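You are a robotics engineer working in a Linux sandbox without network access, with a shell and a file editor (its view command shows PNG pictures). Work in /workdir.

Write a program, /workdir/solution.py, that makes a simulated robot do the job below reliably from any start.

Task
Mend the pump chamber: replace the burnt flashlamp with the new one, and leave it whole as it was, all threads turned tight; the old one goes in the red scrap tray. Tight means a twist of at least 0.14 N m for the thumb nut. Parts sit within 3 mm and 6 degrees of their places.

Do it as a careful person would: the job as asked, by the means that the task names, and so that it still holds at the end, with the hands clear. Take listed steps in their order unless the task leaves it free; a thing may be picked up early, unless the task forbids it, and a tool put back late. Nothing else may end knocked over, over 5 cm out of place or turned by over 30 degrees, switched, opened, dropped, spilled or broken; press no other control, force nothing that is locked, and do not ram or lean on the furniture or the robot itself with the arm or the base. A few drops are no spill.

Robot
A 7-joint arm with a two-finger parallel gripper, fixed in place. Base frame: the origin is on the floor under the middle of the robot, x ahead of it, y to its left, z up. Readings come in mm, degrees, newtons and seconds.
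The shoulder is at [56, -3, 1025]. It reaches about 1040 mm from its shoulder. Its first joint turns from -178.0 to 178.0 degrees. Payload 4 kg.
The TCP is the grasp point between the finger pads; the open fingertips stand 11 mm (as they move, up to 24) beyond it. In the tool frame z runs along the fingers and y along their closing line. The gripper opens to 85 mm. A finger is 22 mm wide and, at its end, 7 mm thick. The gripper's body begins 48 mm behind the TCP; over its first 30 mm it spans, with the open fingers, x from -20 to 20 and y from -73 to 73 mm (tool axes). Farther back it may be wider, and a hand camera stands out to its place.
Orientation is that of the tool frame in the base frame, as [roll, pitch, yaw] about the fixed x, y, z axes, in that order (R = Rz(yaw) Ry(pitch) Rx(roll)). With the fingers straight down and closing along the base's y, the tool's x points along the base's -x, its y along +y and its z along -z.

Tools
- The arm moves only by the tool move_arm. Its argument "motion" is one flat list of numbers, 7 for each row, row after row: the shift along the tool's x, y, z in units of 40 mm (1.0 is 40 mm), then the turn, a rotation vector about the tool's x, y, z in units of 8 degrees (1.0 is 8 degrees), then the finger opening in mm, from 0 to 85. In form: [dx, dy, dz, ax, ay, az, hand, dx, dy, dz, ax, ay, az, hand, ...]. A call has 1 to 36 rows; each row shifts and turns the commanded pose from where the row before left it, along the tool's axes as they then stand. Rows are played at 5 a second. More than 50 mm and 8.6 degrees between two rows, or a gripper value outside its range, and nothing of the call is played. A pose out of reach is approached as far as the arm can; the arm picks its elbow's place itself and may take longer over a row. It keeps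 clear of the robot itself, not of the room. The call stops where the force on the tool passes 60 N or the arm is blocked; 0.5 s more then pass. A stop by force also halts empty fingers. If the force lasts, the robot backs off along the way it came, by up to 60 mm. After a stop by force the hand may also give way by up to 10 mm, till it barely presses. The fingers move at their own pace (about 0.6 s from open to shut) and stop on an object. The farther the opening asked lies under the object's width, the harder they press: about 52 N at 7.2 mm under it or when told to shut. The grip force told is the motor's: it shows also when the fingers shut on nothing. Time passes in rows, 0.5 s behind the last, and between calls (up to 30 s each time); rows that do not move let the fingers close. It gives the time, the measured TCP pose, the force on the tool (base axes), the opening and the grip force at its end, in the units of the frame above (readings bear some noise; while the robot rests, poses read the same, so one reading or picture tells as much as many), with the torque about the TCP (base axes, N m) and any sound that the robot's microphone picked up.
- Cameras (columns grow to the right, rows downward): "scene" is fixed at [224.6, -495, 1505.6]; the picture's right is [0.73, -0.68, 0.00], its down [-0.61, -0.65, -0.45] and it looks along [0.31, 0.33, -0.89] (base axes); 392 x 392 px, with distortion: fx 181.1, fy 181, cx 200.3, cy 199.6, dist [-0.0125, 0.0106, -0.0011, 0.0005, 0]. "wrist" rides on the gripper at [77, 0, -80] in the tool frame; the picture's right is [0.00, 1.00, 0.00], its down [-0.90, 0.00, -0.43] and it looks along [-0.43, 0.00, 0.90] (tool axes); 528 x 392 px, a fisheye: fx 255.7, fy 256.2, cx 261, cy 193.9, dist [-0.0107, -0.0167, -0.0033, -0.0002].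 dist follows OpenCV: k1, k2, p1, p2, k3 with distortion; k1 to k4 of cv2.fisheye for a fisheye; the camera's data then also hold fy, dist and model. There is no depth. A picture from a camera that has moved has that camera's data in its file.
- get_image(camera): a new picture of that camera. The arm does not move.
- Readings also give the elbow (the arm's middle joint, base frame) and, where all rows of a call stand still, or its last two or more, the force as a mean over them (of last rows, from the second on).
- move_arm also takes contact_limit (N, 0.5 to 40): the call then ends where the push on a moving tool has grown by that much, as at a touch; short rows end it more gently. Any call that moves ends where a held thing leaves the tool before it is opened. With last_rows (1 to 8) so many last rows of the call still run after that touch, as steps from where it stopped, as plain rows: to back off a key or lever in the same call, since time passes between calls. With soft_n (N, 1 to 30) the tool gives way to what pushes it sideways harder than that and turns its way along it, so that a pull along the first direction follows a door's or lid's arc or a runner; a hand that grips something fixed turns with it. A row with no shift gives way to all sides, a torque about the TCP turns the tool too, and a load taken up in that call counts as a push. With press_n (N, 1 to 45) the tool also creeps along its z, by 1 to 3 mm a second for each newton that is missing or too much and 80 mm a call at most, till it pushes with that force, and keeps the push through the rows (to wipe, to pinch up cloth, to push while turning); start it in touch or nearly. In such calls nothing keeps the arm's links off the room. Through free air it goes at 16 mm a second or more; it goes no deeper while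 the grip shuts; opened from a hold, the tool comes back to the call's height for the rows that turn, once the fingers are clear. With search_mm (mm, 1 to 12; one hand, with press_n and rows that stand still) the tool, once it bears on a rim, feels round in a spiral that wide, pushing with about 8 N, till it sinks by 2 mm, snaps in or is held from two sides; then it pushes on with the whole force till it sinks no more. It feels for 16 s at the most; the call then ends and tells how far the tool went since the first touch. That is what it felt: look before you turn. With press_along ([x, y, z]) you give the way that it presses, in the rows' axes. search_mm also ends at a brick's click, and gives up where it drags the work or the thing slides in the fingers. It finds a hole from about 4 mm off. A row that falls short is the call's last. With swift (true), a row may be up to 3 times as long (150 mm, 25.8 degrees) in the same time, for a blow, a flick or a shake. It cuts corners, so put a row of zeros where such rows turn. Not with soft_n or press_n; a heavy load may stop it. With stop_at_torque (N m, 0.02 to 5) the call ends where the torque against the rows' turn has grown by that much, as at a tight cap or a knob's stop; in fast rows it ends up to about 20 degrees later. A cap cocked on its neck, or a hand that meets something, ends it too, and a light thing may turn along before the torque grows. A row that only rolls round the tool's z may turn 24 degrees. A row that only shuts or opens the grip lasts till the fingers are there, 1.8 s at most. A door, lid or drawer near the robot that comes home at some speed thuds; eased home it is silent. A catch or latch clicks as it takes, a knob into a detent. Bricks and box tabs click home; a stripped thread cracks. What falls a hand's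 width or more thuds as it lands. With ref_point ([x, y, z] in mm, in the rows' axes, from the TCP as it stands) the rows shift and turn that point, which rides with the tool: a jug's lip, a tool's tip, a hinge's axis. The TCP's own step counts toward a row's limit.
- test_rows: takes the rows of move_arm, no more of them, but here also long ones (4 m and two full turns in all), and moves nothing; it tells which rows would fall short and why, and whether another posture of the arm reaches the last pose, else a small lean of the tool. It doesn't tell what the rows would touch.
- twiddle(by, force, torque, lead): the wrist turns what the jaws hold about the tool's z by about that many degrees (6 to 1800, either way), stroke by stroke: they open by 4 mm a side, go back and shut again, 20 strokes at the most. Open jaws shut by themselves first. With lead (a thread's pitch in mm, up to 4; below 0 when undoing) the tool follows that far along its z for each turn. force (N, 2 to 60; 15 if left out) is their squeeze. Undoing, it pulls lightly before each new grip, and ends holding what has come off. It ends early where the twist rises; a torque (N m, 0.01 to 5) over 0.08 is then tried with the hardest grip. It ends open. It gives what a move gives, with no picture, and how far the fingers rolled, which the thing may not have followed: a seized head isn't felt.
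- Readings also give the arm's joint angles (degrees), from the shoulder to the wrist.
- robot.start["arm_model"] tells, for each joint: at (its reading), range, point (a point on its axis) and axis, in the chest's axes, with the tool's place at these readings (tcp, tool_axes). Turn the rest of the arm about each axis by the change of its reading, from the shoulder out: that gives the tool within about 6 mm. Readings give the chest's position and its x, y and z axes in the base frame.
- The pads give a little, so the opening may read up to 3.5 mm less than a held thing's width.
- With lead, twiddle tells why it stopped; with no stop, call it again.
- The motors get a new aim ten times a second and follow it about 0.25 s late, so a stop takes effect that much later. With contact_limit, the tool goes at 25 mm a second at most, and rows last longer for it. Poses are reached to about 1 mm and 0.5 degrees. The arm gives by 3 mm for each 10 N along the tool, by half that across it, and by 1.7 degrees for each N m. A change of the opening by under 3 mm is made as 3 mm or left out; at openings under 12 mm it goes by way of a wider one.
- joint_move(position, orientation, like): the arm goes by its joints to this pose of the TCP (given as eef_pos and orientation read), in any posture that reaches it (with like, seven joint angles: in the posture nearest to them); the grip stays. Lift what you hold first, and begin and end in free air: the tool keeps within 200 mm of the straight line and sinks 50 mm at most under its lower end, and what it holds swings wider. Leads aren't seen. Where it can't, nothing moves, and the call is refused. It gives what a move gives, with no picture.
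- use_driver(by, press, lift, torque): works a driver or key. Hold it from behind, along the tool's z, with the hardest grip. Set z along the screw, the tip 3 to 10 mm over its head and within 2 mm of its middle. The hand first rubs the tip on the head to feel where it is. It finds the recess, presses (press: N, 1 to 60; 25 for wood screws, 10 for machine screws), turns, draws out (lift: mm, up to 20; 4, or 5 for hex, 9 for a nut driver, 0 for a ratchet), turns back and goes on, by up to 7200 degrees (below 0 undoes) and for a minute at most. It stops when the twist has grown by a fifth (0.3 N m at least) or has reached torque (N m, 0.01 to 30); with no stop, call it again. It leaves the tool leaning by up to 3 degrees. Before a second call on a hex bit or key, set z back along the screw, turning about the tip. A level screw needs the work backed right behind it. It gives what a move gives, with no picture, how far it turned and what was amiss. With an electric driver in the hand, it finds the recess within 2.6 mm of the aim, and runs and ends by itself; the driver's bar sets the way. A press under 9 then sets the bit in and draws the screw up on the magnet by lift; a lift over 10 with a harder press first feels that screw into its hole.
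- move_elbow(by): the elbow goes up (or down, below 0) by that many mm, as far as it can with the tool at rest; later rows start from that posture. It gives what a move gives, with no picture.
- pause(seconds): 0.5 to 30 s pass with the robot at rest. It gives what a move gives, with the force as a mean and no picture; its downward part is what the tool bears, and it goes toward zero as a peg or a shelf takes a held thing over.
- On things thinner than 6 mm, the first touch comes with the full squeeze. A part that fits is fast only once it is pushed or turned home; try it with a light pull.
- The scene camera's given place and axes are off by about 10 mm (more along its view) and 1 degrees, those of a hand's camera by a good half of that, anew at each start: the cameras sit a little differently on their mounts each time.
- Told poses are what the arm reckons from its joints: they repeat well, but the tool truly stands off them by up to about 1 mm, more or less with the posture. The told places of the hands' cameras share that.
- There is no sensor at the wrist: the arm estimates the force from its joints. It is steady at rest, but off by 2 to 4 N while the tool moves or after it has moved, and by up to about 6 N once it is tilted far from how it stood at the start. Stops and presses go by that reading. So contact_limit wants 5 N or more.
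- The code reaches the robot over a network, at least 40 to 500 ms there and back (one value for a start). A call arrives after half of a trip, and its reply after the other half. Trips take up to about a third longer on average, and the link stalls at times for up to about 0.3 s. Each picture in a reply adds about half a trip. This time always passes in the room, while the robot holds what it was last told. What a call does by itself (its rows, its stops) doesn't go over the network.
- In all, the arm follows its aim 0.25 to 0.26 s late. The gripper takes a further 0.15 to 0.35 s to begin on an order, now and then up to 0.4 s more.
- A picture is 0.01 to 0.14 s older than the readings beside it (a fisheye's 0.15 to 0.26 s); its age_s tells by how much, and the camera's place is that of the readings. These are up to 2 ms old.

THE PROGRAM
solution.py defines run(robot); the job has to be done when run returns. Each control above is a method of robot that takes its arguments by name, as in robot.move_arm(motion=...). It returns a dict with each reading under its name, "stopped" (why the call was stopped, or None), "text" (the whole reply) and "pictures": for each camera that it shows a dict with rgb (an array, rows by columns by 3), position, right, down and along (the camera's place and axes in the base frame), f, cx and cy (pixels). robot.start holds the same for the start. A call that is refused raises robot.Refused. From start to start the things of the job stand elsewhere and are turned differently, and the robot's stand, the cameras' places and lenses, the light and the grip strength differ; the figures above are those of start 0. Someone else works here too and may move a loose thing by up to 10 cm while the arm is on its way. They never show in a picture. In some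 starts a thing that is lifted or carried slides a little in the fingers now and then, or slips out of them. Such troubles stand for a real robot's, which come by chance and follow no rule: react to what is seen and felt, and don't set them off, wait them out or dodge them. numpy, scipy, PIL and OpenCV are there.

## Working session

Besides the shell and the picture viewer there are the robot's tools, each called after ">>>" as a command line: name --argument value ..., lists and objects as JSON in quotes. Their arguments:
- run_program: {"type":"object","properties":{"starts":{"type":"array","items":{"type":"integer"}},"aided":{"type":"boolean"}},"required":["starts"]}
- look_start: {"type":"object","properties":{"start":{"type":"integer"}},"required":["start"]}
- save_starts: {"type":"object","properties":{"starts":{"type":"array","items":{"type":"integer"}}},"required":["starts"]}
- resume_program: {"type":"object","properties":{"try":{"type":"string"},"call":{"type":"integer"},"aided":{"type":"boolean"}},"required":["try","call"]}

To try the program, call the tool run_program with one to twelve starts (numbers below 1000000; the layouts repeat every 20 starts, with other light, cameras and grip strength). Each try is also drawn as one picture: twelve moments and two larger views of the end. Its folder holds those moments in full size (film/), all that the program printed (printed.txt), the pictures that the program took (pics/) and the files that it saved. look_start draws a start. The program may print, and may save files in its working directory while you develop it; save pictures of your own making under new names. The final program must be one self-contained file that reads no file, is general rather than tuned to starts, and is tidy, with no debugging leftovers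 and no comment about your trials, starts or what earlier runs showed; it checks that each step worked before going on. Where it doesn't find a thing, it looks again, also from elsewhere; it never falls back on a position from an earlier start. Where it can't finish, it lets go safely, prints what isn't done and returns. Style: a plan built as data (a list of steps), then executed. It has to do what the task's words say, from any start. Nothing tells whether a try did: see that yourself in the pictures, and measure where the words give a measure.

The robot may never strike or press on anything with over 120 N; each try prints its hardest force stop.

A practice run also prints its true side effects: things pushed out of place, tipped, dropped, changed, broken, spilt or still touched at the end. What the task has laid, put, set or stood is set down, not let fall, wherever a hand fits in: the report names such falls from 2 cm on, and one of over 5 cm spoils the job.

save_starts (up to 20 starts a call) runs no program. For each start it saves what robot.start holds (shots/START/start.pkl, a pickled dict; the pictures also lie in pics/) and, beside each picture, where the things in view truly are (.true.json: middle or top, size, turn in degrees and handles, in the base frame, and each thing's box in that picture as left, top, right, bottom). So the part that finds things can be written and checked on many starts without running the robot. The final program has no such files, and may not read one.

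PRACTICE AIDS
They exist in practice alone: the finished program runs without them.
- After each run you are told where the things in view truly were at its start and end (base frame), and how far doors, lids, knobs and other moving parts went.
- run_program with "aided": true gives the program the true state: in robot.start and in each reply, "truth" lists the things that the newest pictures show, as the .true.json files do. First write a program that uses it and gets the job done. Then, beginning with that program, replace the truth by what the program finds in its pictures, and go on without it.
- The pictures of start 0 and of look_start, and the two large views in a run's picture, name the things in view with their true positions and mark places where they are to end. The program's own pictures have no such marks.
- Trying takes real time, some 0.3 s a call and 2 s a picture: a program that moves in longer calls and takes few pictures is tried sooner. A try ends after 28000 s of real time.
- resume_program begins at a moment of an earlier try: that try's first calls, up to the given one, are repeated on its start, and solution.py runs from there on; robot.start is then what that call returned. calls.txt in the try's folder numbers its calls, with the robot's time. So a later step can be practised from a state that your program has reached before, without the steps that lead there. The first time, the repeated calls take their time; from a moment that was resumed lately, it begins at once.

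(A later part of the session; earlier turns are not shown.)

```bash
cd /workdir && sed -n 840,1160p dev/job.py
```

```text
        gaps = {other: Block(other.pose, 0, 0, -50).gap(Block(part.pose, 0, 0, -50)) for other in self.parts.values()}
        return gaps

    def approach(self, part, grasp):
        """Brings the open fingers round a part, looking at it on the way. Tells whether it is between them."""
        def backed_off(distance):
            return part.pose @ grasp.pose @ Pose([0, 0, -distance])

        self.travel(within_reach(backed_off(grasp.depth + 35)), grasp.opening)
        if not self.confirm(part):
            return False
        self.arm.go(backed_off(grasp.depth))
        if not self.confirm(part):
            return False
        touched = self.arm.go(backed_off(0), step=5, contact_limit=9)
        if self.confirm(part, (5, 2, 1.5)) and np.linalg.norm(self.arm.tool.p - backed_off(0).p) < 3:
            return True
        part.knocks += touched
        self.arm.go(self.arm.tool @ Pose([0, 0, -grasp.depth]), step=10)
        return False

    def unscrew(self, part):
        force = 30
        for _ in range(8):
            stopped, _ = self.arm.twiddle(by=-1800, force=force, lead=-THREAD_PITCH)
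            if "come off" in stopped:
                self.arm.opening = part.kind.squeeze
                return
            if stopped:
                force = 60
        raise Trouble(f"the {part.name} does not come off")

    def pick_up(self, part, grasp):
        """Shuts the fingers on the part that is between them, frees it and lifts it a little."""
        kind, in_chamber = part.kind, part.in_chamber
        if not part.handled and part.home:
            part.home = kind.laid_flat(part.pose, part.pose.p[2] - kind.size[2] / 2)
        elif not part.handled and np.linalg.norm(part.pose.p - part.seat.p) < 3:
            part.seat.p[:2] = part.pose.p[:2]       # the seat as the camera sees it from the gripping pose
        part.handled, part.knocks = True, 0
        if kind is NUT and in_chamber:
            self.unscrew(part)
            in_hand, sigma = grasp.pose.inverse(), (1, 0.5, 3, 0, 0, 0)
        else:
            self.arm.set_fingers(grasp.squeeze)
            in_hand = (self.arm.tool.inverse() @ part.pose).squared_to(np.array([0.0, 1.0, 0.0]))
            in_hand.p[1], sigma = 0, (1.5, 1, 0.2, 0, 0, 0.1)
        if not max(grasp.width - 4, grasp.squeeze + 2) < self.arm.width < grasp.width + 2.5:
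            self.arm.set_fingers(grasp.opening)
            self.arm.go(self.arm.tool @ Pose([0, 0, -grasp.depth]), step=10)
            part.lost, part.knocks = True, 1
            raise Trouble(f"the fingers did not close on the {part.name}")
        if grasp.plain:
            tool = self.arm.tool
            pose, share = fit([self.arm.look()], kind.solids, tool @ in_hand, kind.sigma(*sigma), (6, 3, 2, 1.5))
            in_hand = tool.inverse() @ pose if share > SEEN else in_hand
        self.held, self.grasp, self.in_hand = part, grasp, in_hand
        self.arm.go(self.arm.tool.raised(10 + in_chamber * kind.entry), step=6)

    def fetch(self, part):
        """Takes a part in the plain grasp, wherever it is and however it lies, unless it is so held already."""
        for _ in range(9):
            if self.held and not self.grasp.plain:
                self.set_aside()
            if self.held:
                return
            if part.lost:
                self.search(part)
            grasp = self.choose_grasp(part)
            if self.approach(part, grasp):
                self.pick_up(part, grasp)
            else:
                part.lost = True
        raise Trouble(f"the fingers do not get round the {part.name}")

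    # Setting down

    def lower_onto(self, pose):
        """Lowers the held part until it bears. Gives how far over the pose that is."""
        height = self.arm.tool.p[2] - self.tool_for(pose).p[2]
        if not self.arm.sink(height + 10, 6 if self.grasp.plain and self.held.kind is not COVER else 8):
            self.check_load()
            raise Trouble(f"nothing bears the {self.held.name} there")
        return self.arm.tool.p[2] - self.tool_for(pose).p[2]

    def let_go(self, opening=None):
        """Opens the fingers and draws them back off the part."""
        self.held.pose, self.held = self.arm.tool @ self.in_hand, None
        self.arm.set_fingers(opening or self.grasp.opening)
        self.arm.go(self.arm.tool @ Pose([0, 0, -self.grasp.depth - 4]), step=10)

    def set_down(self, pose, opening=None):
        """Sets the held part down on a level place, unless something is in the way there."""
        part = self.held
        self.cross_to(self.tool_for(pose))
        self.check_load()
        if self.arm.go(self.tool_for(pose, 8), step=5, contact_limit=8) or self.lower_onto(pose) > 7:
            self.bad_spots.append(body_block(part.kind, pose))
            self.arm.go(self.arm.tool.raised(12), step=6)
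            raise Trouble(f"something is in the way of the {part.name}")
        if part.kind in LAMPS and pose.tilt > 3:
            self.arm.go(self.arm.tool.raised(2))
        self.let_go(opening)
        part.pose = Pose([*part.pose.p[:2], pose.p[2]], part.pose.squared_to(UP).R)

    def set_aside(self):
        """Sets the held part down out of the way; one that had fallen over, a step nearer to standing upright."""
        part = self.held
        if not self.grasp.plain:
            self.set_down(self.righting(part).place_for(self.grasp))
            part.lost = part.pose.p[2] < self.bench + 35    # seen afresh, unless it is too tall to look at from above
            return
        self.set_down(self.ways_round(part.kind, part.home) if part.home else self.free_spot(part))
        if not self.confirm(part):
            self.search(part)

    def insert(self, seat):
        """Lowers the held part into a seat; where it bears too early, lifts it and tries a little to the side."""
        part, kind = self.held, self.held.kind
        self.cross_to(self.tool_for(seat, kind.entry + 10))
        for nudge in NUDGES:
            self.check_load()
            aim = seat @ Pose([*(nudge if kind in LAMPS else nudge[::-1]), 0])
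            if not self.arm.go(self.tool_for(aim, kind.gate + 3), step=3, contact_limit=7):
                self.arm.line_up(self.tool_for(aim, kind.gate + 3))
                if self.lower_onto(aim) < (4 if kind is CLIP else 2.8):
                    return
            height = self.arm.tool.p[2] - self.tool_for(seat).p[2]
            self.arm.go(self.arm.tool.raised(max(6, kind.gate + 5 - height)), step=5)
        self.arm.go(self.tool_for(seat, kind.entry + 15), step=6)
        raise Trouble(f"the {part.name} does not go into its seat")

    def press_home(self, part, snaps):
        """Presses on a clip with the shut fingertips until it is heard to snap."""
        over = part.seat @ Pose([0, 0, part.kind.size[2] / 2 + fingertip(0) + 4], DOWN)
        self.arm.set_fingers(0)
        self.arm.go(over, step=5)
        for force in (20, 30, 40, 45):
            self.arm.play([np.zeros(6)] * 10, press_n=force)
            if self.arm.snaps > snaps:
                break
        self.arm.go(over.raised(15), step=5)
        if self.arm.snaps == snaps:
            raise Trouble(f"the {part.name} does not snap in")

    def screw_down(self, part):
        """Turns the held nut until it stands the torque twice over without going on."""
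        part.pose, self.held, refusals = part.seat, None, 0
        for _ in range(10):
            stopped, rolled = self.arm.twiddle(by=1800, force=30, lead=THREAD_PITCH, torque=NUT_TORQUE)
            refusals = refusals + 1 if "torque" in stopped or "too hard" in stopped else 0
            if refusals > 1 and (rolled < 30 or refusals > 2):
                break
        self.arm.set_fingers(part.kind.opening)
        self.arm.go(self.arm.tool.raised(35), step=10)
        if refusals < 2:
            raise Trouble(f"the {part.name} does not come tight")

    # The steps

    def spot_chamber(self):
        """A first, rough pose of the chamber, by the label on its cover."""
        for x, y in ((440, -20), (400, -280), (400, 240), (600, -20), (280, -20)):
            axes = Rotation.from_matrix(hand_axes(180, SURVEY_LEAN)).as_euler("xyz", degrees=True)
            self.arm.call("joint_move", position=[x, y, 1185], orientation=axes.tolist(),
                          like=[float(bearing(np.array([x, y, 0]))), 0, 0, 70, 0, 80, 0])
            shots = [self.arm.look()]
            for guess in seek(shots, (85, 28, 24), YELLOW.mask, shots[0].camera.p, 300, range(880, 1020, 12))[:3]:
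                pose, share = fit(shots, COVER.solids, guess, [10, 10, 20, 0, 0, 8], (10, 5, 3, 1.5))
                if share > SEEN:
                    return pose.nudged([0, 0, 0, 0, 0, 180 * (pose.local(SHOULDER)[1] < 0)]), shots
        raise Trouble("the chamber is nowhere to be seen")

    def measure_chamber(self, _):
        """Finds the chamber, and from views all round it both its pose and the camera's seat on its mount."""
        self.arm.mount[:] = 0
        chamber, shots = self.spot_chamber()
        for position, roll, lean in CALIBRATION_VIEWS + WORKING_VIEWS:
            self.arm.go(within_reach(chamber @ Pose(position, hand_axes(roll, lean))))
            shots.append(self.arm.look())
            chamber, share = fit(shots, SHUT_CHAMBER, chamber, [10, 10, 10, 0, 0, 3], (20, 10, 4, 1.5), calibrate=True)
        chamber, share = fit(shots[1:], SHUT_CHAMBER, chamber, [10, 10, 10, 0, 0, 3], (3, 2, 1.5), calibrate=True)
        if share < 0.6:
            raise Trouble("the views of the chamber do not agree")
        self.chamber, _ = fit(shots[-len(WORKING_VIEWS):], SHUT_CHAMBER, chamber, [1, 1, 0, 0, 0, 0.3], (2, 1.5))
        self.bench = self.chamber.p[2] + BENCH_LEVEL
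        for name, (_, seat) in PARTS.items():
            self.parts[name].pose = self.parts[name].seat = self.chamber @ Pose(seat)
        self.parts["new lamp"].seat = self.parts["burnt lamp"].seat

    def find_on_bench(self, kind, levels, name):
        for centre in ((-190, 70, 0), (190, 70, 0), (-190, -200, 0)):
            pose = self.find_level(kind, self.chamber.place(centre), 300, levels)
            if pose:
                return pose
        raise Trouble(f"the {name} is nowhere to be seen")

    def find_tray(self, _=None):
        self.tray = self.find_on_bench(TRAY, [self.bench + TRAY.size[2] / 2], "scrap tray")

    def find_new_lamp(self, part):
        part.pose = part.home = self.find_on_bench(NEW_LAMP, [self.bench + REST_HEIGHT + 6], part.name)

    def take_off(self, part):
        self.fetch(part)
        self.set_aside()

    def scrap(self, part):
        """Lays a lamp in the tray, wherever that stands by now."""
        self.fetch(part)
        for _ in range(3):
            bed = self.ways_round(part.kind, Pose([*self.tray.p[:2], self.levels(part)[1]], self.tray.R))
            self.cross_to(self.tool_for(bed, 35))
            pose, share = fit([self.arm.look()], TRAY.solids, self.tray, [5, 5, 0.5, 0, 0, 3], (12, 6, 3, 1.5))
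            if share > 0.3 and np.linalg.norm(pose.p - self.tray.p) < 10:
                break
            self.find_tray()
        self.set_down(bed, opening=19)
        if not self.in_tray(part, self.confirm(part, (12, 6, 3, 1.5))):
            raise Trouble(f"the {part.name} is not in the tray")

    def in_tray(self, part, just_seen=False):
        if not just_seen:
            self.find_tray()
            self.search(part)
        place = np.abs(self.tray.local(part.pose.place([[-77, 0, 0], [77, 0, 0]])))
        return (place < np.array(TRAY.size) / 2).all()

    def put_on(self, part):
        """Seats a part and makes it fast. After a failed try it is set aside and gripped afresh."""
        if self.held:
            self.set_aside()
        self.fetch(part)
        snaps = self.arm.snaps
        self.insert(part.seat.raised(THREAD_LENGTH * (part.kind is NUT)))
        if part.kind is NUT:
            self.screw_down(part)
        else:
            self.let_go()
        if part.kind is CLIP and self.is_seated(part, slack=3.5):
            self.press_home(part, snaps)
        elif not self.is_seated(part):
            part.lost = True
            raise Trouble(f"the {part.name} does not lie in its seat")

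    def check_scrap(self, part):
        if self.held or not self.in_tray(part):
            self.scrap(part)

    def withdraw(self, _=None):
        self.view_from_above(self.chamber.place([0, 150, 0]), 250)

    # Carrying out a plan

    def attempt(self, action, part):
        """Does one step, afresh after trouble. Gives the last trouble if it never worked."""
        for _ in range(6):
            try:
                return action(self, part)
            except Trouble as trouble:
                last = trouble
                if isinstance(trouble, Dropped) and self.held:
                    self.held.pose, self.held.lost = self.arm.tool @ self.in_hand, True
                    self.held = None
        return last

    def put_down_here(self, _):
        if self.held:
            self.arm.sink(self.arm.tool.p[2] - self.bench, 8)
            self.let_go()

    def give_up(self):
        """Sets down what is held and gets the hand clear."""
        if self.held:
            self.attempt(lambda job, _: job.held and job.set_aside(), None)
        if self.held:
            self.attempt(Job.put_down_here, None)
        if self.bench:
            self.attempt(Job.withdraw, None)


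PLAN = [
    ("measure the chamber", Job.measure_chamber, None),
    ("find the scrap tray", Job.find_tray, None),
    ("find the {}", Job.find_new_lamp, "new lamp"),
    ("unscrew the {}", Job.take_off, "right nut"),
    ("unscrew the {}", Job.take_off, "left nut"),
    ("lift off the {}", Job.take_off, "cover"),
    ("lift off the {}", Job.take_off, "hood"),
    ("pull off the {}", Job.take_off, "left clip"),
    ("pull off the {}", Job.take_off, "right clip"),
    ("lay the {} in the scrap tray", Job.scrap, "burnt lamp"),
    ("lay the {} in the chamber", Job.put_on, "new lamp"),
    ("snap on the {}", Job.put_on, "right clip"),
    ("snap on the {}", Job.put_on, "left clip"),
    ("put on the {}", Job.put_on, "hood"),
    ("put on the {}", Job.put_on, "cover"),
    ("screw the {} tight", Job.put_on, "left nut"),
    ("screw the {} tight", Job.put_on, "right nut"),
    ("see that the {} is still in the tray", Job.check_scrap, "burnt lamp"),
    ("take the hand away", Job.withdraw, None),
]


def run(robot):
    job = Job(robot)
    for index, (_, action, name) in enumerate(PLAN):
        trouble = job.attempt(action, job.parts.get(name))
        if trouble:
            job.give_up()
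            print(f"Stopped, as {trouble}. Not done:", "; ".join(words.format(n) for words, _, n in PLAN[index:]))
            return
    print("The flashlamp is replaced, the chamber is whole and the burnt lamp lies in the scrap tray.")
```

```bash
cd /workdir && cat dev/eye.py
```

```text
import cv2
import numpy as np
from scipy import ndimage
from scipy.spatial import ConvexHull
from scipy.spatial.transform import Rotation


# ------------------------------------------------------------------------------------------------------ geometry

UP = np.array([0.0, 0.0, 1.0])
DOWN = np.diag([-1.0, 1.0, -1.0])       # the tool's axes when it points straight down
QUARTER_TURNS = Rotation.create_group("O").as_matrix().round()


def turn(vector):
    """The matrix of a rotation vector given in degrees."""
    return Rotation.from_rotvec(np.asarray(vector, float), degrees=True).as_matrix()


def yawed(angle):
    return turn([0, 0, angle])


def ramp(value, low, high):
    return np.clip((value - low) / (high - low), 0, 1)


def lattice(spans, cell):
    """A grid of points that fills a box, its faces included, at most cell apart."""
    steps = [np.linspace(low, high, int(np.ceil(abs(high - low) / cell)) + 1) for low, high in spans]
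    return np.stack(np.meshgrid(*steps, indexing="ij"), -1)


def skin(spans, cell):
    """Points all over the faces of a box."""
    points = lattice(spans, cell)
    inner = np.zeros(points.shape[:3], bool)
    inner[1:-1, 1:-1, 1:-1] = True
    return points[~inner]


class Pose:
    def __init__(self, position, axes=np.eye(3)):
        self.p, self.R = np.array(position, float), np.array(axes, float)

    def __matmul__(self, other):
        return Pose(self.place(other.p), self.R @ other.R)

    def place(self, points):
        return np.asarray(points, float) @ self.R.T + self.p

    def local(self, points):
        return (np.asarray(points, float) - self.p) @ self.R

    def inverse(self):
        return Pose(-self.p @ self.R, self.R.T)

    def nudged(self, step):
        """This pose after a shift (mm) and a turn (degrees) along its own axes."""
        return self @ Pose(step[:3], turn(step[3:]))

    def raised(self, height):
        return Pose(self.p + [0, 0, height], self.R)

    def squared_to(self, direction):
        """This pose turned the least that lays one of its axes along a direction."""
        along = direction @ self.R
        nearest = np.abs(along).argmax()
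        swing = np.cross(self.R[:, nearest] * np.sign(along[nearest]), direction)
        sine = np.linalg.norm(swing) + 1e-12
        return Pose(self.p, turn(swing / sine * np.degrees(np.arcsin(sine))) @ self.R)

    def step_to(self, other):
        """The shift and turn that nudged needs to make the other pose of this one."""
        return np.r_[self.local(other.p), Rotation.from_matrix(self.R.T @ other.R).as_rotvec(degrees=True)]

    @property
    def yaw(self):
        return np.degrees(np.arctan2(self.R[1, 0], self.R[0, 0]))

    @property
    def tilt(self):
        return np.degrees(np.arccos(np.clip(self.R[2, 2], -1, 1)))


# -------------------------------------------------------------------------------------------------------- seeing


def hue_mask(rgb, hue, spread, saturation, value):
    """How surely (0 to 1) each colour is of the given hue and at least so strong and bright."""
    hsv = cv2.cvtColor(np.asarray(rgb, np.float32).reshape(-1, 1, 3), cv2.COLOR_RGB2HSV).reshape(rgb.shape)
    off = np.abs((hsv[..., 0] - hue + 180) % 360 - 180)
    return (ramp(off, spread + 4, spread) * ramp(hsv[..., 1], saturation - 0.1, saturation)
            * ramp(hsv[..., 2], 0.7 * value, value))


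class Shot:
    """A white-balanced picture of the hand camera with its geometry."""

    def __init__(self, picture, mount, tool, opening):
        rgb = picture["rgb"].astype(np.float32)
        pixels = rgb[::4, ::4].reshape(-1, 3)
        pixels = pixels[(pixels.min(1) > 30) & (pixels.max(1) < 240)]
        gain = np.ones(3)
        for limit in (0.4, 0.25, 0.15):
            scaled = pixels * gain
            grey = scaled[np.ptp(scaled, axis=1) < limit * scaled.max(1)].mean(0)
            gain *= grey.mean() / grey
        self.rgb = (rgb * gain).astype(np.float32)
        axes = np.column_stack([picture["right"], picture["down"], picture["along"]])
        self.told = Pose(picture["position"], Rotation.from_matrix(axes).as_matrix())
        self.mount, self.tool, self.fingers = mount, tool, finger_solids(opening)
        self.focal = np.array([picture["f"], picture["fy"]], float)
        self.centre = np.array([picture["cx"], picture["cy"]], float)
        self.dist = np.array(picture["dist"], float)

    @property
    def camera(self):
        return self.told.nudged(self.mount)

    def project(self, points, camera=None):
        q = (camera or self.camera).local(points)
        radius = np.hypot(q[..., 0], q[..., 1]) + 1e-9
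        angle = np.minimum(np.arctan2(radius, q[..., 2]), 1.5)
        scale = angle * np.polyval(np.r_[self.dist[::-1], 1], angle ** 2) / radius
        return q[..., :2] * scale[..., None] * self.focal + self.centre

    def shows(self, points):
        """Which points lie in the picture and are not hidden by the hand."""
        pixels, (rows, columns) = self.project(points), self.rgb.shape[:2]
        seen = (pixels > 3).all(-1) & (pixels < [columns - 4, rows - 4]).all(-1)
        seen &= np.linalg.norm(pixels - self.centre, axis=-1) < columns / 2 - 9
        eye, points = self.tool.local(self.camera.p), self.tool.local(points)
        for finger in self.fingers:
            seen &= finger.entry(eye, points) > 1
        return seen

    def sample(self, pixels):
        pixels = pixels.astype(np.float32)
        return cv2.remap(self.rgb, pixels[..., 0], pixels[..., 1], cv2.INTER_CUBIC, borderMode=cv2.BORDER_REPLICATE)


class Paint:
    """A surface's colour: mixes of red, green and blue in which it stands out, and the range of its hue."""

    def __init__(self, mixes, *shade):
        self.mixes, self.shade = np.array(mixes, np.float32).reshape(-1, 3), shade

    def mask(self, rgb):
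        return hue_mask(rgb, *self.shade)


BLUE = Paint((-1, 0, 1), 214, 14, 0.35, 22)
YELLOW = Paint((0.5, 0.5, -1), 52, 14, 0.25, 60)
GOLD = Paint((0.5, 0.5, -1), 45, 13, 0.3, 25)
COPPER = Paint((1, -0.3, -0.7), 21, 9, 0.4, 30)
RED = Paint((1, -0.5, -0.5), 0, 9, 0.4, 50)
DARK = Paint((-1 / 3, -1 / 3, -1 / 3))
GLASS = Paint((-1.4, 0.1, 1.6))
STEEL = Paint((1.5, 0, -1.5))
SOOT = Paint([(-0.6, 0, 0), (2, 0, -2)])


def glare(rgb):
    """How much each colour is that of a yellow or red metal with the light shining off it."""
    red, green, blue = np.moveaxis(rgb, -1, 0)
    return ramp(red, 225, 245) * ramp(red - blue, 15, 45) * ramp(green - blue, 10, 25)


def sooty(rgb):
    warmth = rgb[..., 0] - rgb[..., 2]
    return ramp(rgb[..., 0], 190, 140) * ramp(warmth, 3, 9) * ramp(warmth, 70, 35)


def any_of(*colours):
    return lambda rgb: np.max([colour(rgb) for colour in colours], 0)


class Solid:
    """A convex prism: an anticlockwise outline drawn out along one axis."""

    def __init__(self, outline, low, high, paint=None, axis=2):
        outline = np.array(outline, float)
        n = len(outline)
        side = np.roll(outline, -1, 0) - outline
        side = np.c_[side[:, 1], -side[:, 0], np.zeros(n)] / np.linalg.norm(side, axis=1, keepdims=True)
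        points = np.vstack([np.c_[outline, np.full(n, z)] for z in (low, high)])
        self.points = np.roll(points, axis + 1, 1)
        self.normals = np.roll(np.vstack([side, [0, 0, -1], [0, 0, 1]]), axis + 1, 1)
        self.offsets = (self.points @ self.normals.T).max(0)
        self.edges = np.array([edge for i in range(n) for edge in (
            (i, (i + 1) % n, i, n), (n + i, n + (i + 1) % n, i, n + 1), (i, n + i, (i - 1) % n, i))])
        self.paint = paint

    def holds(self, points):
        return (points @ self.normals.T <= self.offsets).all(-1)

    def entry(self, eye, points):
        """At what share of the way from the eye to each point its ray enters the solid (inf: never)."""
        speed = (points - eye) @ self.normals.T
        share = (self.offsets - self.normals @ eye) / np.where(np.abs(speed) < 1e-9, 1e-9, speed)
        enter = np.where(speed < 0, share, 0).max(-1)
        return np.where(enter < np.where(speed >= 0, share, np.inf).min(-1), enter, np.inf)

    def rim(self, eye, spacing):
        """Points on the outline that the eye sees, with the directions along it and out of it."""
        facing = self.normals @ eye > self.offsets
        points, along, outward = [], [], []
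        for a, b, one, other in self.edges[facing[self.edges[:, 2]] != facing[self.edges[:, 3]]]:
            edge = self.points[b] - self.points[a]
            length = np.linalg.norm(edge)
            if length < 0.6:
                continue
            n = max(1, int(length / spacing))
            out = np.cross(edge, self.points[a] - eye)
            out *= np.sign(out @ (self.normals[one] + self.normals[other])) / np.linalg.norm(out)
            points.append(self.points[a] + edge * ((np.arange(n) + 0.5) / n)[:, None])
            along += [edge / length] * n
            outward += [out] * n
        return np.vstack(points), np.array(along), np.array(outward)


def box(x, y, z, paint=None):
    (x0, x1), (y0, y1), (z0, z1) = [(-v / 2, v / 2) if np.isscalar(v) else sorted(v) for v in (x, y, z)]
    return Solid([(x0, y0), (x1, y0), (x1, y1), (x0, y1)], z0, z1, paint)


def rod(diameter, low, high, paint=None, axis=2, centre=(0, 0)):
    angles = np.arange(20) * np.pi / 10
    return Solid(np.c_[np.cos(angles), np.sin(angles)] * diameter * 0.503 + centre, low, high, paint, axis)


def channel(length, width, height, wall, roof, paint):
    return [box(length, width, (height / 2 - roof, height / 2), paint)] + [
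        box(length, (s * width / 2, s * (width / 2 - wall)), height, paint) for s in (-1, 1)]


def fingertip(opening):
    """How far the fingertips stand beyond the TCP."""
    return np.interp(opening, [20, 40, 57, 72, 85], [24, 22.5, 19.7, 16, 11])


def finger_solids(opening):
    tip, half = fingertip(opening), opening / 2
    return [box(70, 90, (-90, -50))] + [solid for s in (-1, 1) for solid in (
        box(24, (s * (half + 1.5), s * (half + 13)), (tip - 40, tip + 1)),
        box(40, (s * (half + 1.5), s * 75), (-70, tip - 34)))]


def outline(shot, solids, pose, spacing=2.5):
    """The points of a thing's outline that a shot shows: in the thing's axes, in pixels, their normals, paints."""
    eye = pose.local(shot.camera.p)
    found = []
    for solid in solids:
        if solid.paint is None:
            continue
        points, along, outward = solid.rim(eye, spacing)
        seen = shot.shows(pose.place(points))
        for other in solids:
            if other is not solid:
                entry = other.entry(eye, points + outward * 0.6)
                seen &= np.isinf(entry) if other.paint is solid.paint else entry > 0.99
        pixels, ahead, beside = [shot.project(pose.place(points + d * 0.5)) for d in (0, along, outward)]
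        normals = (ahead - pixels) @ [[0, 1], [-1, 0]]
        normals *= np.sign((normals * (beside - pixels)).sum(1, keepdims=True))
        normals /= np.linalg.norm(normals, axis=1, keepdims=True) + 1e-9
        if seen.any():
            found.append((points[seen], pixels[seen], normals[seen], solid.paint))
    return found


def match_edges(shot, solids, pose, reach):
    """Seeks the colour edge within reach (pixels) of each outline point."""
    steps = np.arange(-reach - 2.5, reach + 2.6, 0.5)
    matches = []
    for points, pixels, normals, paint in outline(shot, solids, pose):
        line = pixels[:, None] + steps[:, None] * normals[:, None]
        colours = np.mean([shot.sample(line + k * normals[:, None, ::-1] * [1, -1]) for k in (-1, 0, 1)], 0)
        level = colours @ paint.mixes.T
        fall = np.maximum(level[:, 3:-5] + level[:, 2:-6] - level[:, 5:-3] - level[:, 6:-2], 0).max(-1) / 2
        score = fall[:, 1:-1] * (fall[:, 1:-1] >= np.maximum(fall[:, :-2], fall[:, 2:]))
        if paint.shade:
            mask = paint.mask(colours)
            score = score * mask[:, 1:-9] * (1 - 0.9 * mask[:, 10:])
        best = np.argmax(np.minimum(score, 25 + 0.2 * score) * np.exp(-(steps[5:-5] / reach) ** 2), 1)
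        rows = np.arange(len(best))
        before, peak, after = [fall[rows, best + k] for k in range(3)]
        offset = steps[best + 5] + np.clip(0.25 * (after - before) / np.maximum(2 * peak - before - after, 1e-3), -1, 1)
        matches.append((points, pixels + offset[:, None] * normals, normals, ramp(score[rows, best], 4, 20)))
    return [np.concatenate(column) for column in zip(*matches)]


def settle(residuals, state, sigma, weights, scale):
    """Robust least squares; sigma holds how far each unknown is expected to lie from zero."""
    state = state.copy()
    free = np.flatnonzero(sigma)
    for _ in range(4):
        error = residuals(state)
        slopes = np.column_stack([residuals(state + 0.02 * np.eye(len(state))[i]) - error for i in free]) / 0.02
        weighted = slopes.T * weights / (1 + (error / scale) ** 2) ** 2
        prior = 1 / sigma[free] ** 2
        state[free] -= np.linalg.solve(weighted @ slopes + np.diag(prior), weighted @ error + prior * state[free])
    return state


def fit(shots, solids, guess, sigma, reaches=(8, 4, 2, 1.5), calibrate=False):
    """Lays a thing's outline on the shots. Gives its pose and the share of the outline that lies on an edge.

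    The share is taken for its ends and for its sides, and the lesser counts. With calibrate, the camera's seat on
    its mount is fitted too.
    """
    mount = shots[0].mount
    state = np.r_[np.zeros(6), mount]
    sigma = np.r_[sigma, np.multiply([6, 6, 6, 1, 1, 1], calibrate)]

    def residuals(state):
        pose = guess.nudged(state[:6])
        return np.concatenate([((shot.project(pose.place(points), shot.told.nudged(state[6:])) - pixels)
                                * normals).sum(1) for shot, (points, pixels, normals, _) in matches])

    for reach in reaches:
        matches = [(shot, match_edges(shot, solids, guess.nudged(state[:6]), reach)) for shot in shots]
        matches = [(shot, match) for shot, match in matches if match]
        if not matches:
            return guess, 0.0
        weights = np.concatenate([match[3] for _, match in matches])
        state = settle(residuals, state, sigma, weights, 0.8 * reach)
        mount[:] = state[6:]
    error = residuals(state)
    on_edge = (weights > 0.2) & (np.abs(error) < 1.2)
    level_axes = np.argsort(np.abs(guess.R[2]))[:2]
    leverage = [(residuals(state + np.eye(12)[axis]) - error) ** 2 + 1e-9 for axis in level_axes]
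    return guess.nudged(state[:6]), min(np.average(on_edge, weights=share) for share in leverage)


def evidence(shots, solids, pose):
    """How many points of a thing's outline lie on an edge, less half of those that do not."""
    total = 0
    for shot in shots:
        match = match_edges(shot, solids, pose, 1.5)
        if match:
            points, pixels, normals, weights = match
            error = ((shot.project(pose.place(points)) - pixels) * normals).sum(1)
            total += np.where((weights > 0.2) & (np.abs(error) < 1), 1, -0.5).sum()
    return total


def seek(shots, face, colour, centre, radius, levels):
    """Level poses near centre at which all shots show a patch of this colour, the likeliest first.

    The face gives the patch's length, its width and its height over the thing's middle.
    """
    length, width, rise = face
    cell = max(2.0, width / 12)
    border = max(6.0, 2 * cell)

    def grid(span):
        steps = np.arange(-int(span / cell), int(span / cell) + 1) * cell
        return np.stack(np.meshgrid(steps, steps, [0.0]), -1)[:, :, 0]

    offsets, patch = grid(radius + length / 2 + border), grid(np.hypot(length, width) / 2 + border)
    stencils = {}
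    for yaw in range(0, 180, 4 if length > 4 * width else 10):
        beyond = (np.abs(patch @ yawed(yaw))[..., :2] - [length / 2, width / 2]).max(-1)
        face, ring = beyond < 0, (beyond > 1) & (beyond < 1 + border)
        stencils[yaw] = (face / face.sum() - ring / ring.sum()).astype(np.float32)
    best = np.zeros(offsets.shape)
    for level in levels:
        points = offsets + [centre[0], centre[1], level + rise]
        plans = [np.where(shot.shows(points), colour(shot.sample(shot.project(points))), np.nan) for shot in shots]
        plan = np.nan_to_num(np.fmin.reduce(plans)).astype(np.float32)
        for yaw, stencil in stencils.items():
            score = cv2.filter2D(plan, -1, stencil)
            better = score > best[..., 0]
            best[better, 0], best[better, 1:] = score[better], (level, yaw)
    scores = best[..., 0] * (np.linalg.norm(offsets, axis=-1) < radius)
    poses = []
    while scores.max() > 0.15 and len(poses) < 8:
        at = np.unravel_index(scores.argmax(), scores.shape)
        poses.append(Pose(offsets[at] + [centre[0], centre[1], best[at][1]], yawed(best[at][2])))
        apart = np.abs((offsets - offsets[at]) @ poses[-1].R)
        scores[(apart[..., 0] < 0.7 * length) & (apart[..., 1] < width)] = 0
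    return poses


def carve(shots, colour, grid):
    """How surely each point of a grid lies within something of this colour, by the two shots that doubt it most."""
    points = grid.reshape(len(grid), -1, 3)
    views = [np.where(shot.shows(points), colour(shot.sample(shot.project(points))), np.nan) for shot in shots]
    return np.nan_to_num(np.sort(views, 0)[:2].mean(0)).reshape(grid.shape[:3])


def tumble(grid, filled, solids, rng, tries=300):
    """Poses, any way up, at which a thing fills what has been carved out of a grid, the likeliest first."""
    hull = ConvexHull(np.vstack([solid.points for solid in solids]))
    size, corner, cell = hull.max_bound - hull.min_bound, grid[0, 0, 0], grid[1, 1, 1] - grid[0, 0, 0]
    cloud = rng.uniform(hull.min_bound - 6, hull.max_bound + 6, (5000, 3))
    beyond = (np.c_[cloud, np.ones(len(cloud))] @ hull.equations.T).max(1)
    probes = np.vstack([cloud[(beyond < -1) & (beyond > -6)][:120], cloud[beyond > 1.5][:120]])

    def score(states):
        places = probes @ turn(-states[:, 3:]) + states[:, None, :3]
        values = ndimage.map_coordinates(filled, np.moveaxis((places - corner) / cell, -1, 0), order=1)
        return values[:, :120].mean(1) - values[:, 120:].mean(1)

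    odds = ndimage.uniform_filter(filled.astype(float), int(size.min() / cell.max())).clip(0).ravel() ** 3 + 1e-12
    states = np.c_[rng.choice(grid.reshape(-1, 3), tries, p=odds / odds.sum()), rng.normal(0, 70, (tries, 3))]
    best = score(states)
    for spread in np.geomspace(1, 0.1, 120):
        steps = rng.normal(0, spread, states.shape) * rng.random((tries, 1)) * np.repeat([0.15 * size.max(), 40], 3)
        scores = score(states + steps)
        better = scores > best
        states[better] += steps[better]
        best[better] = scores[better]
    return [Pose(states[i, :3], turn(states[i, 3:])) for i in np.argsort(-best) if best[i] > 0.12]
```

```bash
cd /workdir && grep -n "def levels" -A12 dev/job_v2.py; grep -n "knocks" dev/job.py dev/job_v2.py; cat dev/lay.py; cat dev/v1.py; cat dev/v2.py; cat dev/probe.py; cat dev/drop.py; cat dev/sm.sh; cat dev/cases.py
```

```text
519:    def levels(self, part):
520-        """The heights of a part's middle when it stands on the bench, in the tray, in its seat or at its home."""
521-        standing = self.bench + part.kind.size[2] / 2
522-        return [standing, standing + TRAY_FLOOR, part.seat.p[2]] + ([part.home.p[2]] if part.home else [])
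523-
524-    def find_level(self, kind, centre, radius, levels, loose=False):
525-        """Seeks a lamp or the tray round centre from more and more sides. A loose one may lie aslant."""
526-        length, width, height = kind.size
527-        sigma, shots = kind.sigma(8, 8, 8, 6, 6, 8) if loose else kind.sigma(8, 8, 0.5, 0, 0, 8), []
528-        for shot in self.survey(centre, radius):
529-            shots = shots[-1:] + [shot]
530-            if len(shots) > 1:
531-                guesses = seek(shots, (length, width, height / 5), kind.colour, centre, radius, levels)
dev/job.py:857:        part.knocks += touched
dev/job.py:879:        part.handled, part.knocks = True, 0
dev/job.py:890:            part.lost, part.knocks = True, 1
dev/job_v2.py:129:    knocks: int = 0         # how often the fingers have met something on their way round it, where it lies now
dev/job_v2.py:418:        """The grasp to begin with; after knocks, others get a chance."""
dev/job_v2.py:423:        return self.grasps[np.argmin(cost + self.part.knocks * rng.random(len(cost)))]
dev/job_v2.py:710:        if part.pose.tilt < 4 and part.knocks < 2:
dev/job_v2.py:735:        part.knocks += touched
dev/job_v2.py:757:        part.handled, part.knocks = True, 0
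dev/job_v2.py:768:            part.lost, part.knocks = True, 1
import json,time,sys
from v1 import *
def layout(n):
    d=json.load(open(f'/workdir/shots/{n}/pics/000_scene.true.json'))
    d=d['things'] if isinstance(d,dict) else d
    d2=json.load(open(f'/workdir/shots/{n}/pics/000_wrist.true.json')); d2=d2['things'] if isinstance(d2,dict) else d2
    T={t['name']:t for t in d+d2}
    if 'scrap tray' not in T and 'red scrap tray' in T: r=T['red scrap tray']; T['scrap tray']={'centre':[*r['top'][:2],911],'yaw':r['yaw']}
    if 'scrap tray' not in T or 'new flashlamp' not in T or 'chamber cover' not in T: return None
    c=T['chamber cover']; ch=Pose(c['centre'],yawed(c['yaw']))
    if ch.local(SHOULDER)[1]<0: ch=ch.nudged([0,0,0,0,0,180])
    j=mkjob(ch); j.parts['new lamp'].seat=j.parts['burnt lamp'].seat
    t=T['scrap tray']; j.tray=Pose(t['centre'],yawed(t['yaw']))
    l=T['new flashlamp']; p=j.parts['new lamp']; p.pose=p.home=Pose(l['centre'],yawed(l['yaw']))
    return j
ORDER=["right nut","left nut","cover","hood","left clip","right clip"]
def park(j,upto=6):
    for n in ORDER[:upto]:
        p=j.parts[n]; p.pose=j.free_spot(p)
if __name__=='__main__':
  for k in (NUT,COVER,HOOD,CLIP): print(k.size,len(all_grasps(k)))
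  for n in range(20):
    j=layout(n)
    if j is None: print(n,'-'); continue
    park(j)
    out=[]
    for name in ORDER[::-1]:
        p=j.parts[name]; t0=time.time(); g=j.choose_grasp(p); out.append('%s:%s'%(name.replace(' ',''),'plain' if g.plain else 'OTHER')+' '+str(np.round(j.chamber.local(p.pose.p)[:2]).astype(int)))
        p.pose=p.seat
    print(n,np.round(j.chamber.p[:2]),*out,flush=True)
# offline: identify on the dropped cases
import time, sys
from cases import *
class FakeRobot:
    start={}
    class Refused(Exception): pass
def mkjob(chamber):
    j=Job(FakeRobot()); j.chamber=chamber; j.bench=chamber.p[2]+BENCH_LEVEL
    for name,(_,seat) in PARTS.items(): j.parts[name].pose=j.parts[name].seat=chamber@Pose(seat)
    return j
if __name__=='__main__':
  ims=[]
  for s,name,t,fr,wide,close in cases():
    if name=='burnt lamp': continue
    shots=[load(f) for f in close]
    j=mkjob(shots[0].chamber); part=j.parts[name]
    c=np.array(t['centre'])
    part.pose=Pose(c+[30,20,30],j.chamber.R)
    t0=time.time()
    pose=j.identify(part,shots,c+np.random.default_rng(1).normal(0,4,3))
    dt=time.time()-t0
    if pose is None: print(s,name,'NONE',t.get('tilt'),np.round(c), '%.1fs'%dt); continue
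    print(s,name,'err',np.round(pose.p-c,1),'tilt %.0f true %s'%(pose.tilt,t.get('tilt')),'z %.0f'%c[2],'%.1fs'%dt,flush=True)
from lay import *
rng=np.random.default_rng(int(sys.argv[1]))
for n in rng.choice(20,int(sys.argv[2]),replace=False):
  for name,upto in (("left nut",2),("cover",3),("hood",4),("left clip",5),("right clip",6)):
    j=layout(n); park(j,upto); p=j.parts[name]; kind=p.kind
    spot=p.pose
    t0=time.time(); R=j.righting(p); dt=time.time()-t0
    res=[]
    for label,rot in (('side',[90,0,0]),('end',[0,90,0]),('over',[180,0,0])):
      for k in range(3):
        yaw=rng.uniform(0,360) if kind is not COVER or label=='end' else j.chamber.yaw+rng.uniform(-15,15)
        p.pose=kind.laid_flat(Pose(spot.p,yawed(yaw)@turn(rot)),j.bench)
        steps=[]; 
        try:
          for it in range(6):
            if p.pose.tilt<4 and j.choose_grasp(p).plain: break
            g=R.first_grasp(j.rng); here=Pose([p.pose.p],p.pose.R); e=R.effort(g,here)[0]
            q=R.place_for(g); e2=R.effort(g,Pose([q.p],q.R))[0]
            steps.append('%.1f/%.1f'%(e,e2)); p.pose=q
          else: steps.append('LOOP')
        except Trouble as t: steps.append('X')
        res.append(label+':'+','.join(steps))
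    print(n,name,'%.1fs'%dt,' '.join(res),flush=True)


# ======== dev instrumentation (never in the final program)
import pickle as _pk, sys as _sys, traceback as _tb
_LOG = open('log.txt', 'w')
def log(*a): print(*a, file=_LOG, flush=True)
def _f(v, n=1): return '[' + ' '.join('%.*f' % (n, x) for x in np.ravel(v)) + ']'
def _who(skip=('call', 'play', 'look', '_call', '_look', '_fit', '<listcomp>', '<lambda>', 'attempt', '_attempt', 'run', '_run', '<module>')):
    f = _sys._getframe(1); out = []
    while f and f.f_code.co_name != 'attempt':
        if f.f_code.co_name not in skip and not f.f_code.co_name.startswith('_'): out.append(f.f_code.co_name)
        f = f.f_back
    return '.'.join(out[::-1][-4:])
_S = {'n': 0, 'step': '', 'job': None, 'seen': set()}
_call0 = Arm.call
def _call(self, control, **kw):
    try: return _call0(self, control, **kw)
    finally:
        r = self.reply
        extra = [l[:160] for l in r['text'].split('\n') if not l.startswith(('clock','eef_pos','orientation','contact_force','torque:','grip_width','grasp_force','joint angles','elbow','chest','joints allow','mean force','stopped'))]
        log('   ', _who(), r['clock'], _f(r['eef_pos']), _f(r['orientation']), 'F', _f(r['contact_force'], 0), 'w', r['grip_width'], r['grasp_force'], (r['stopped'] or '')[:90], extra or '')
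Arm.call = _call
def _look(self):
    rep = dict(self.robot.get_image(camera='wrist')); rep['arm'] = {k: v for k, v in self.reply.items() if k != 'pictures'}
    rep['mount'] = self.mount.copy(); j = _S['job']; _S['n'] += 1
    if j.chamber: rep['chamber'] = (j.chamber.p, j.chamber.R)
    name = '%03d_%s_%s' % (_S['n'], _S['step'], _who().replace('.', '-'))
    _pk.dump(rep, open(name + '.pkl', 'wb')); log('  pic', name)
    for t in rep.get('truth', []):
        st = (t['name'], tuple(t.get('centre', t.get('top'))), t.get('yaw'), t.get('tilt'))
        if st not in _S['seen']: _S['seen'].add(st); log('        truth', st)
    sh = Shot(rep['pictures']['wrist'], self.mount, self.tool, self.width); sh.truth = rep.get('truth', [])
    return sh
Arm.look = _look
_fit0 = fit
def fit(shots, solids, guess, *a, **kw):
    pose, share = _fit0(shots, solids, guess, *a, **kw)
    log('  fit', _who(), 'share %.2f' % share, 'step', _f(guess.step_to(pose)), 'at', _f(pose.p), 'yaw %.1f' % pose.yaw, _f(shots[0].mount, 2) if kw.get('calibrate') else '')
    return pose, share
_lower0 = Job.lower_onto
def _lower(self, pose):
    h = _lower0(self, pose); e = pose.local((self.arm.tool @ self.in_hand).p); e2 = self.held.seat.local((self.arm.tool @ self.in_hand).p)
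    log('  TOUCH', _S['step'], 'h %.1f' % h, 'off aim', _f(e[:2]), 'off seat', _f(e2[:2]) if abs(e2[:2]).max() < 9 else '-'); return h
Job.lower_onto = _lower
_attempt0 = Job.attempt
def _attempt(self, action, part):
    _S['job'] = self; _S['step'] = action.__name__.strip('<>') + ('-' + part.name.replace(' ', '') if part else '')
    log('=== STEP', _S['step'])
    def _act(job, p):
        try: return action(job, p)
        except Trouble as t: log('!!! TROUBLE', _S['step'], t); _S['troubles'] = _S.get('troubles', 0) + 1; raise
    return _attempt0(self, _act, part)
Job.attempt = _attempt
_run0 = run
def run(robot):
    try: _run0(robot); log('END')
    except Exception: log('CRASH', _tb.format_exc()); raise

# ---- dev: drop every part instead of setting it aside, then photograph it
_rng = None
_NAMES = {'left nut': 'nut', 'right nut': 'nut', 'cover': 'cover', 'hood': 'hood', 'left clip': 'clip', 'right clip': 'clip', 'burnt lamp': 'burnt'}
def _drop(self):
    global _rng
    if _rng is None: _rng = np.random.default_rng(int(abs(self.arm.mount[0]) * 1e6))
    part = self.held; kind = part.kind
    try: spot = self.free_spot(part)
    except Trouble: spot = self.chamber @ Pose([0, 100, -30])
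    q = self.chamber.local(spot.p); q[1] = min(q[1], 120); q[0] = min(q[0], 70)
    near = _rng.random() < (0.35 if kind in (CLIP, HOOD, COVER) else 0.0)
    if near: q[:2] = _rng.uniform(-60, 60), _rng.uniform(40, 65)
    spot = Pose(self.chamber.place(q), spot.R)
    t = self.tool_for(spot)
    lean = [_rng.uniform(-60, 60), _rng.uniform(-15, 15) if kind is COVER else _rng.uniform(-25, 50), 0]
    if kind is OLD_LAMP: lean = [0, 0, 0]
    t = Pose([*t.p[:2], self.bench + 170], t.R @ turn([0, 0, _rng.uniform(-20, 20)]))
    self.travel(within_reach(t)); t = within_reach(Pose(t.p, t.R @ turn(lean))); self.arm.go(t)
    dz = _rng.uniform(30, 60) if kind is not OLD_LAMP else _rng.uniform(0, 120)
    self.arm.go(t.raised(-dz), step=5, contact_limit=8)
    where = self.arm.tool @ self.in_hand
    log('DROP', part.name, 'near', near, 'lean', _f(lean), 'centre over bench %.0f' % (where.p[2] - self.bench))
    self.held = None
    try: self.arm.set_fingers(85)
    except Trouble: pass
    self.arm.go(self.arm.tool.raised(50))
    _S['step'] = 'wide-' + part.name.replace(' ', '')
    shots = [self.view_from_above(self.chamber.place(self.chamber.local(where.p) + np.r_[side, 0] * 140), 186) for side in ((0.4, 0), (-0.4, 0), (0, 0.5), (0, -0.5))]
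    others = [o.pose.p for o in self.parts.values() if o.kind is kind and o is not part]
    ts = [t for s in shots for t in s.truth if _NAMES[part.name] in t['name'] and 'centre' in t and all(np.linalg.norm(np.array(t['centre']) - o) > 12 for o in others)]
    if not ts: log('GONE', part.name); part.pose = Pose([0, 900, 0]); return
    t = ts[0]; part.pose = Pose(t['centre'], yawed(t['yaw'])); log('LIES', part.name, t, 'from', _f(where.p))
    _S['step'] = 'close-' + part.name.replace(' ', '')
    c = part.pose.p + _rng.normal(0, 6, 3)
    for roll in (45, 135, 225, 315):
        axes = hand_axes(bearing(c) + roll)
        self.travel(within_reach(Pose([*(c + 35 * axes[:, 0])[:2], max(self.bench + 136, c[2] + 90)], axes)))
        self.arm.look()
Job.set_aside = _drop
PLAN[9] = ('drop {}', Job.take_off, 'burnt lamp'); del PLAN[10:]
#!/bin/bash
# summary of a run number
for d in /workdir/runs/$1_start*; do
  echo "## ${d##*/} $(grep -c '^  pic' $d/log.txt) pics; $(tail -1 $d/log.txt | cut -c1-80)"
  grep -E "TOUCH put_on" $d/log.txt | sed 's/put_on-//' | awk '{if($2!=p){printf "%s%s:", (p?" | ":"   "), $2; p=$2}; printf " %s", $4} END{print ""}'
  grep -E "TROUBLE|CRASH" $d/log.txt | cut -c1-140 | uniq -c
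  grep -E "^  fit .*search" $d/log.txt | awk '{print $2}' | sed 's/.search.*//' | uniq | tr '\n' ' ' | sed 's/^/   searches: /'; echo
done
import pickle,glob,re,ast,numpy as np,cv2,sys
import sol
from sol import *
def load(f):
    r=pickle.load(open(f,'rb')); tool=Pose(r['arm']['eef_pos'],Rotation.from_euler('xyz',r['arm']['orientation'],degrees=True).as_matrix())
    sh=Shot(r['pictures']['wrist'], r['mount'], tool, r['arm']['grip_width']); sh.truth=r.get('truth',[]); sh.name=f; sh.chamber=Pose(*r['chamber']) if 'chamber' in r else None
    return sh
def cases(pat='015'):
    for d in sorted(glob.glob(f'/workdir/runs/{pat}_*')):
        for l in open(d+'/log.txt'):
            if l.startswith('LIES'):
                name=l[5:l.index('{')].strip(); t=ast.literal_eval(l[l.index('{'):l.index('}')+1]); n=name.replace(' ','')
                fr=np.array([float(v) for v in l[l.rindex('[')+1:-2].split()])
                wide=sorted(glob.glob(f'{d}/*_wide-{n}_take_off-view_from_above.pkl'))[:4]; close=sorted(glob.glob(f'{d}/*_close-{n}_take_off.pkl'))[:4]
                if len(close)==4: yield d[-3:],name,t,fr,wide,close
def tile(ims,cols,out='/workdir/m.png'):
    h=max(m.shape[0] for m in ims); w=max(m.shape[1] for m in ims); rows=-(-len(ims)//cols)
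    W=np.zeros((h*rows,w*cols,3),np.uint8)
    for i,m in enumerate(ims): W[i//cols*h:i//cols*h+m.shape[0], i%cols*w:i%cols*w+m.shape[1]]=m
    cv2.imwrite(out,W)
def patch(sh,centre,mm,size=130,img=None,pts=None):
    c=sh.project(np.array(centre,float)); r=mm*255/np.linalg.norm(sh.camera.p-centre); k=size/(2*r)
    M=np.array([[k,0,size/2-k*c[0]],[0,k,size/2-k*c[1]]])
    im=cv2.warpAffine(np.clip(sh.rgb[:,:,::-1] if img is None else img,0,255).astype(np.uint8),M,(size,size),flags=cv2.INTER_CUBIC)
    for p,col in (pts or []): cv2.circle(im,tuple(np.round(M@[*p,1]).astype(int).tolist()),0,col,-1)
    return im
```

```bash
cd /workdir; ls; ls tries 2>/dev/null | tail -20
```

```text
all_scene.png
all_wrist.png
dev
m.png
m2.png
m_clip.png
m_cover.png
m_hood.png
m_nut.png
pics
runs
shots
solution.py
start0
```

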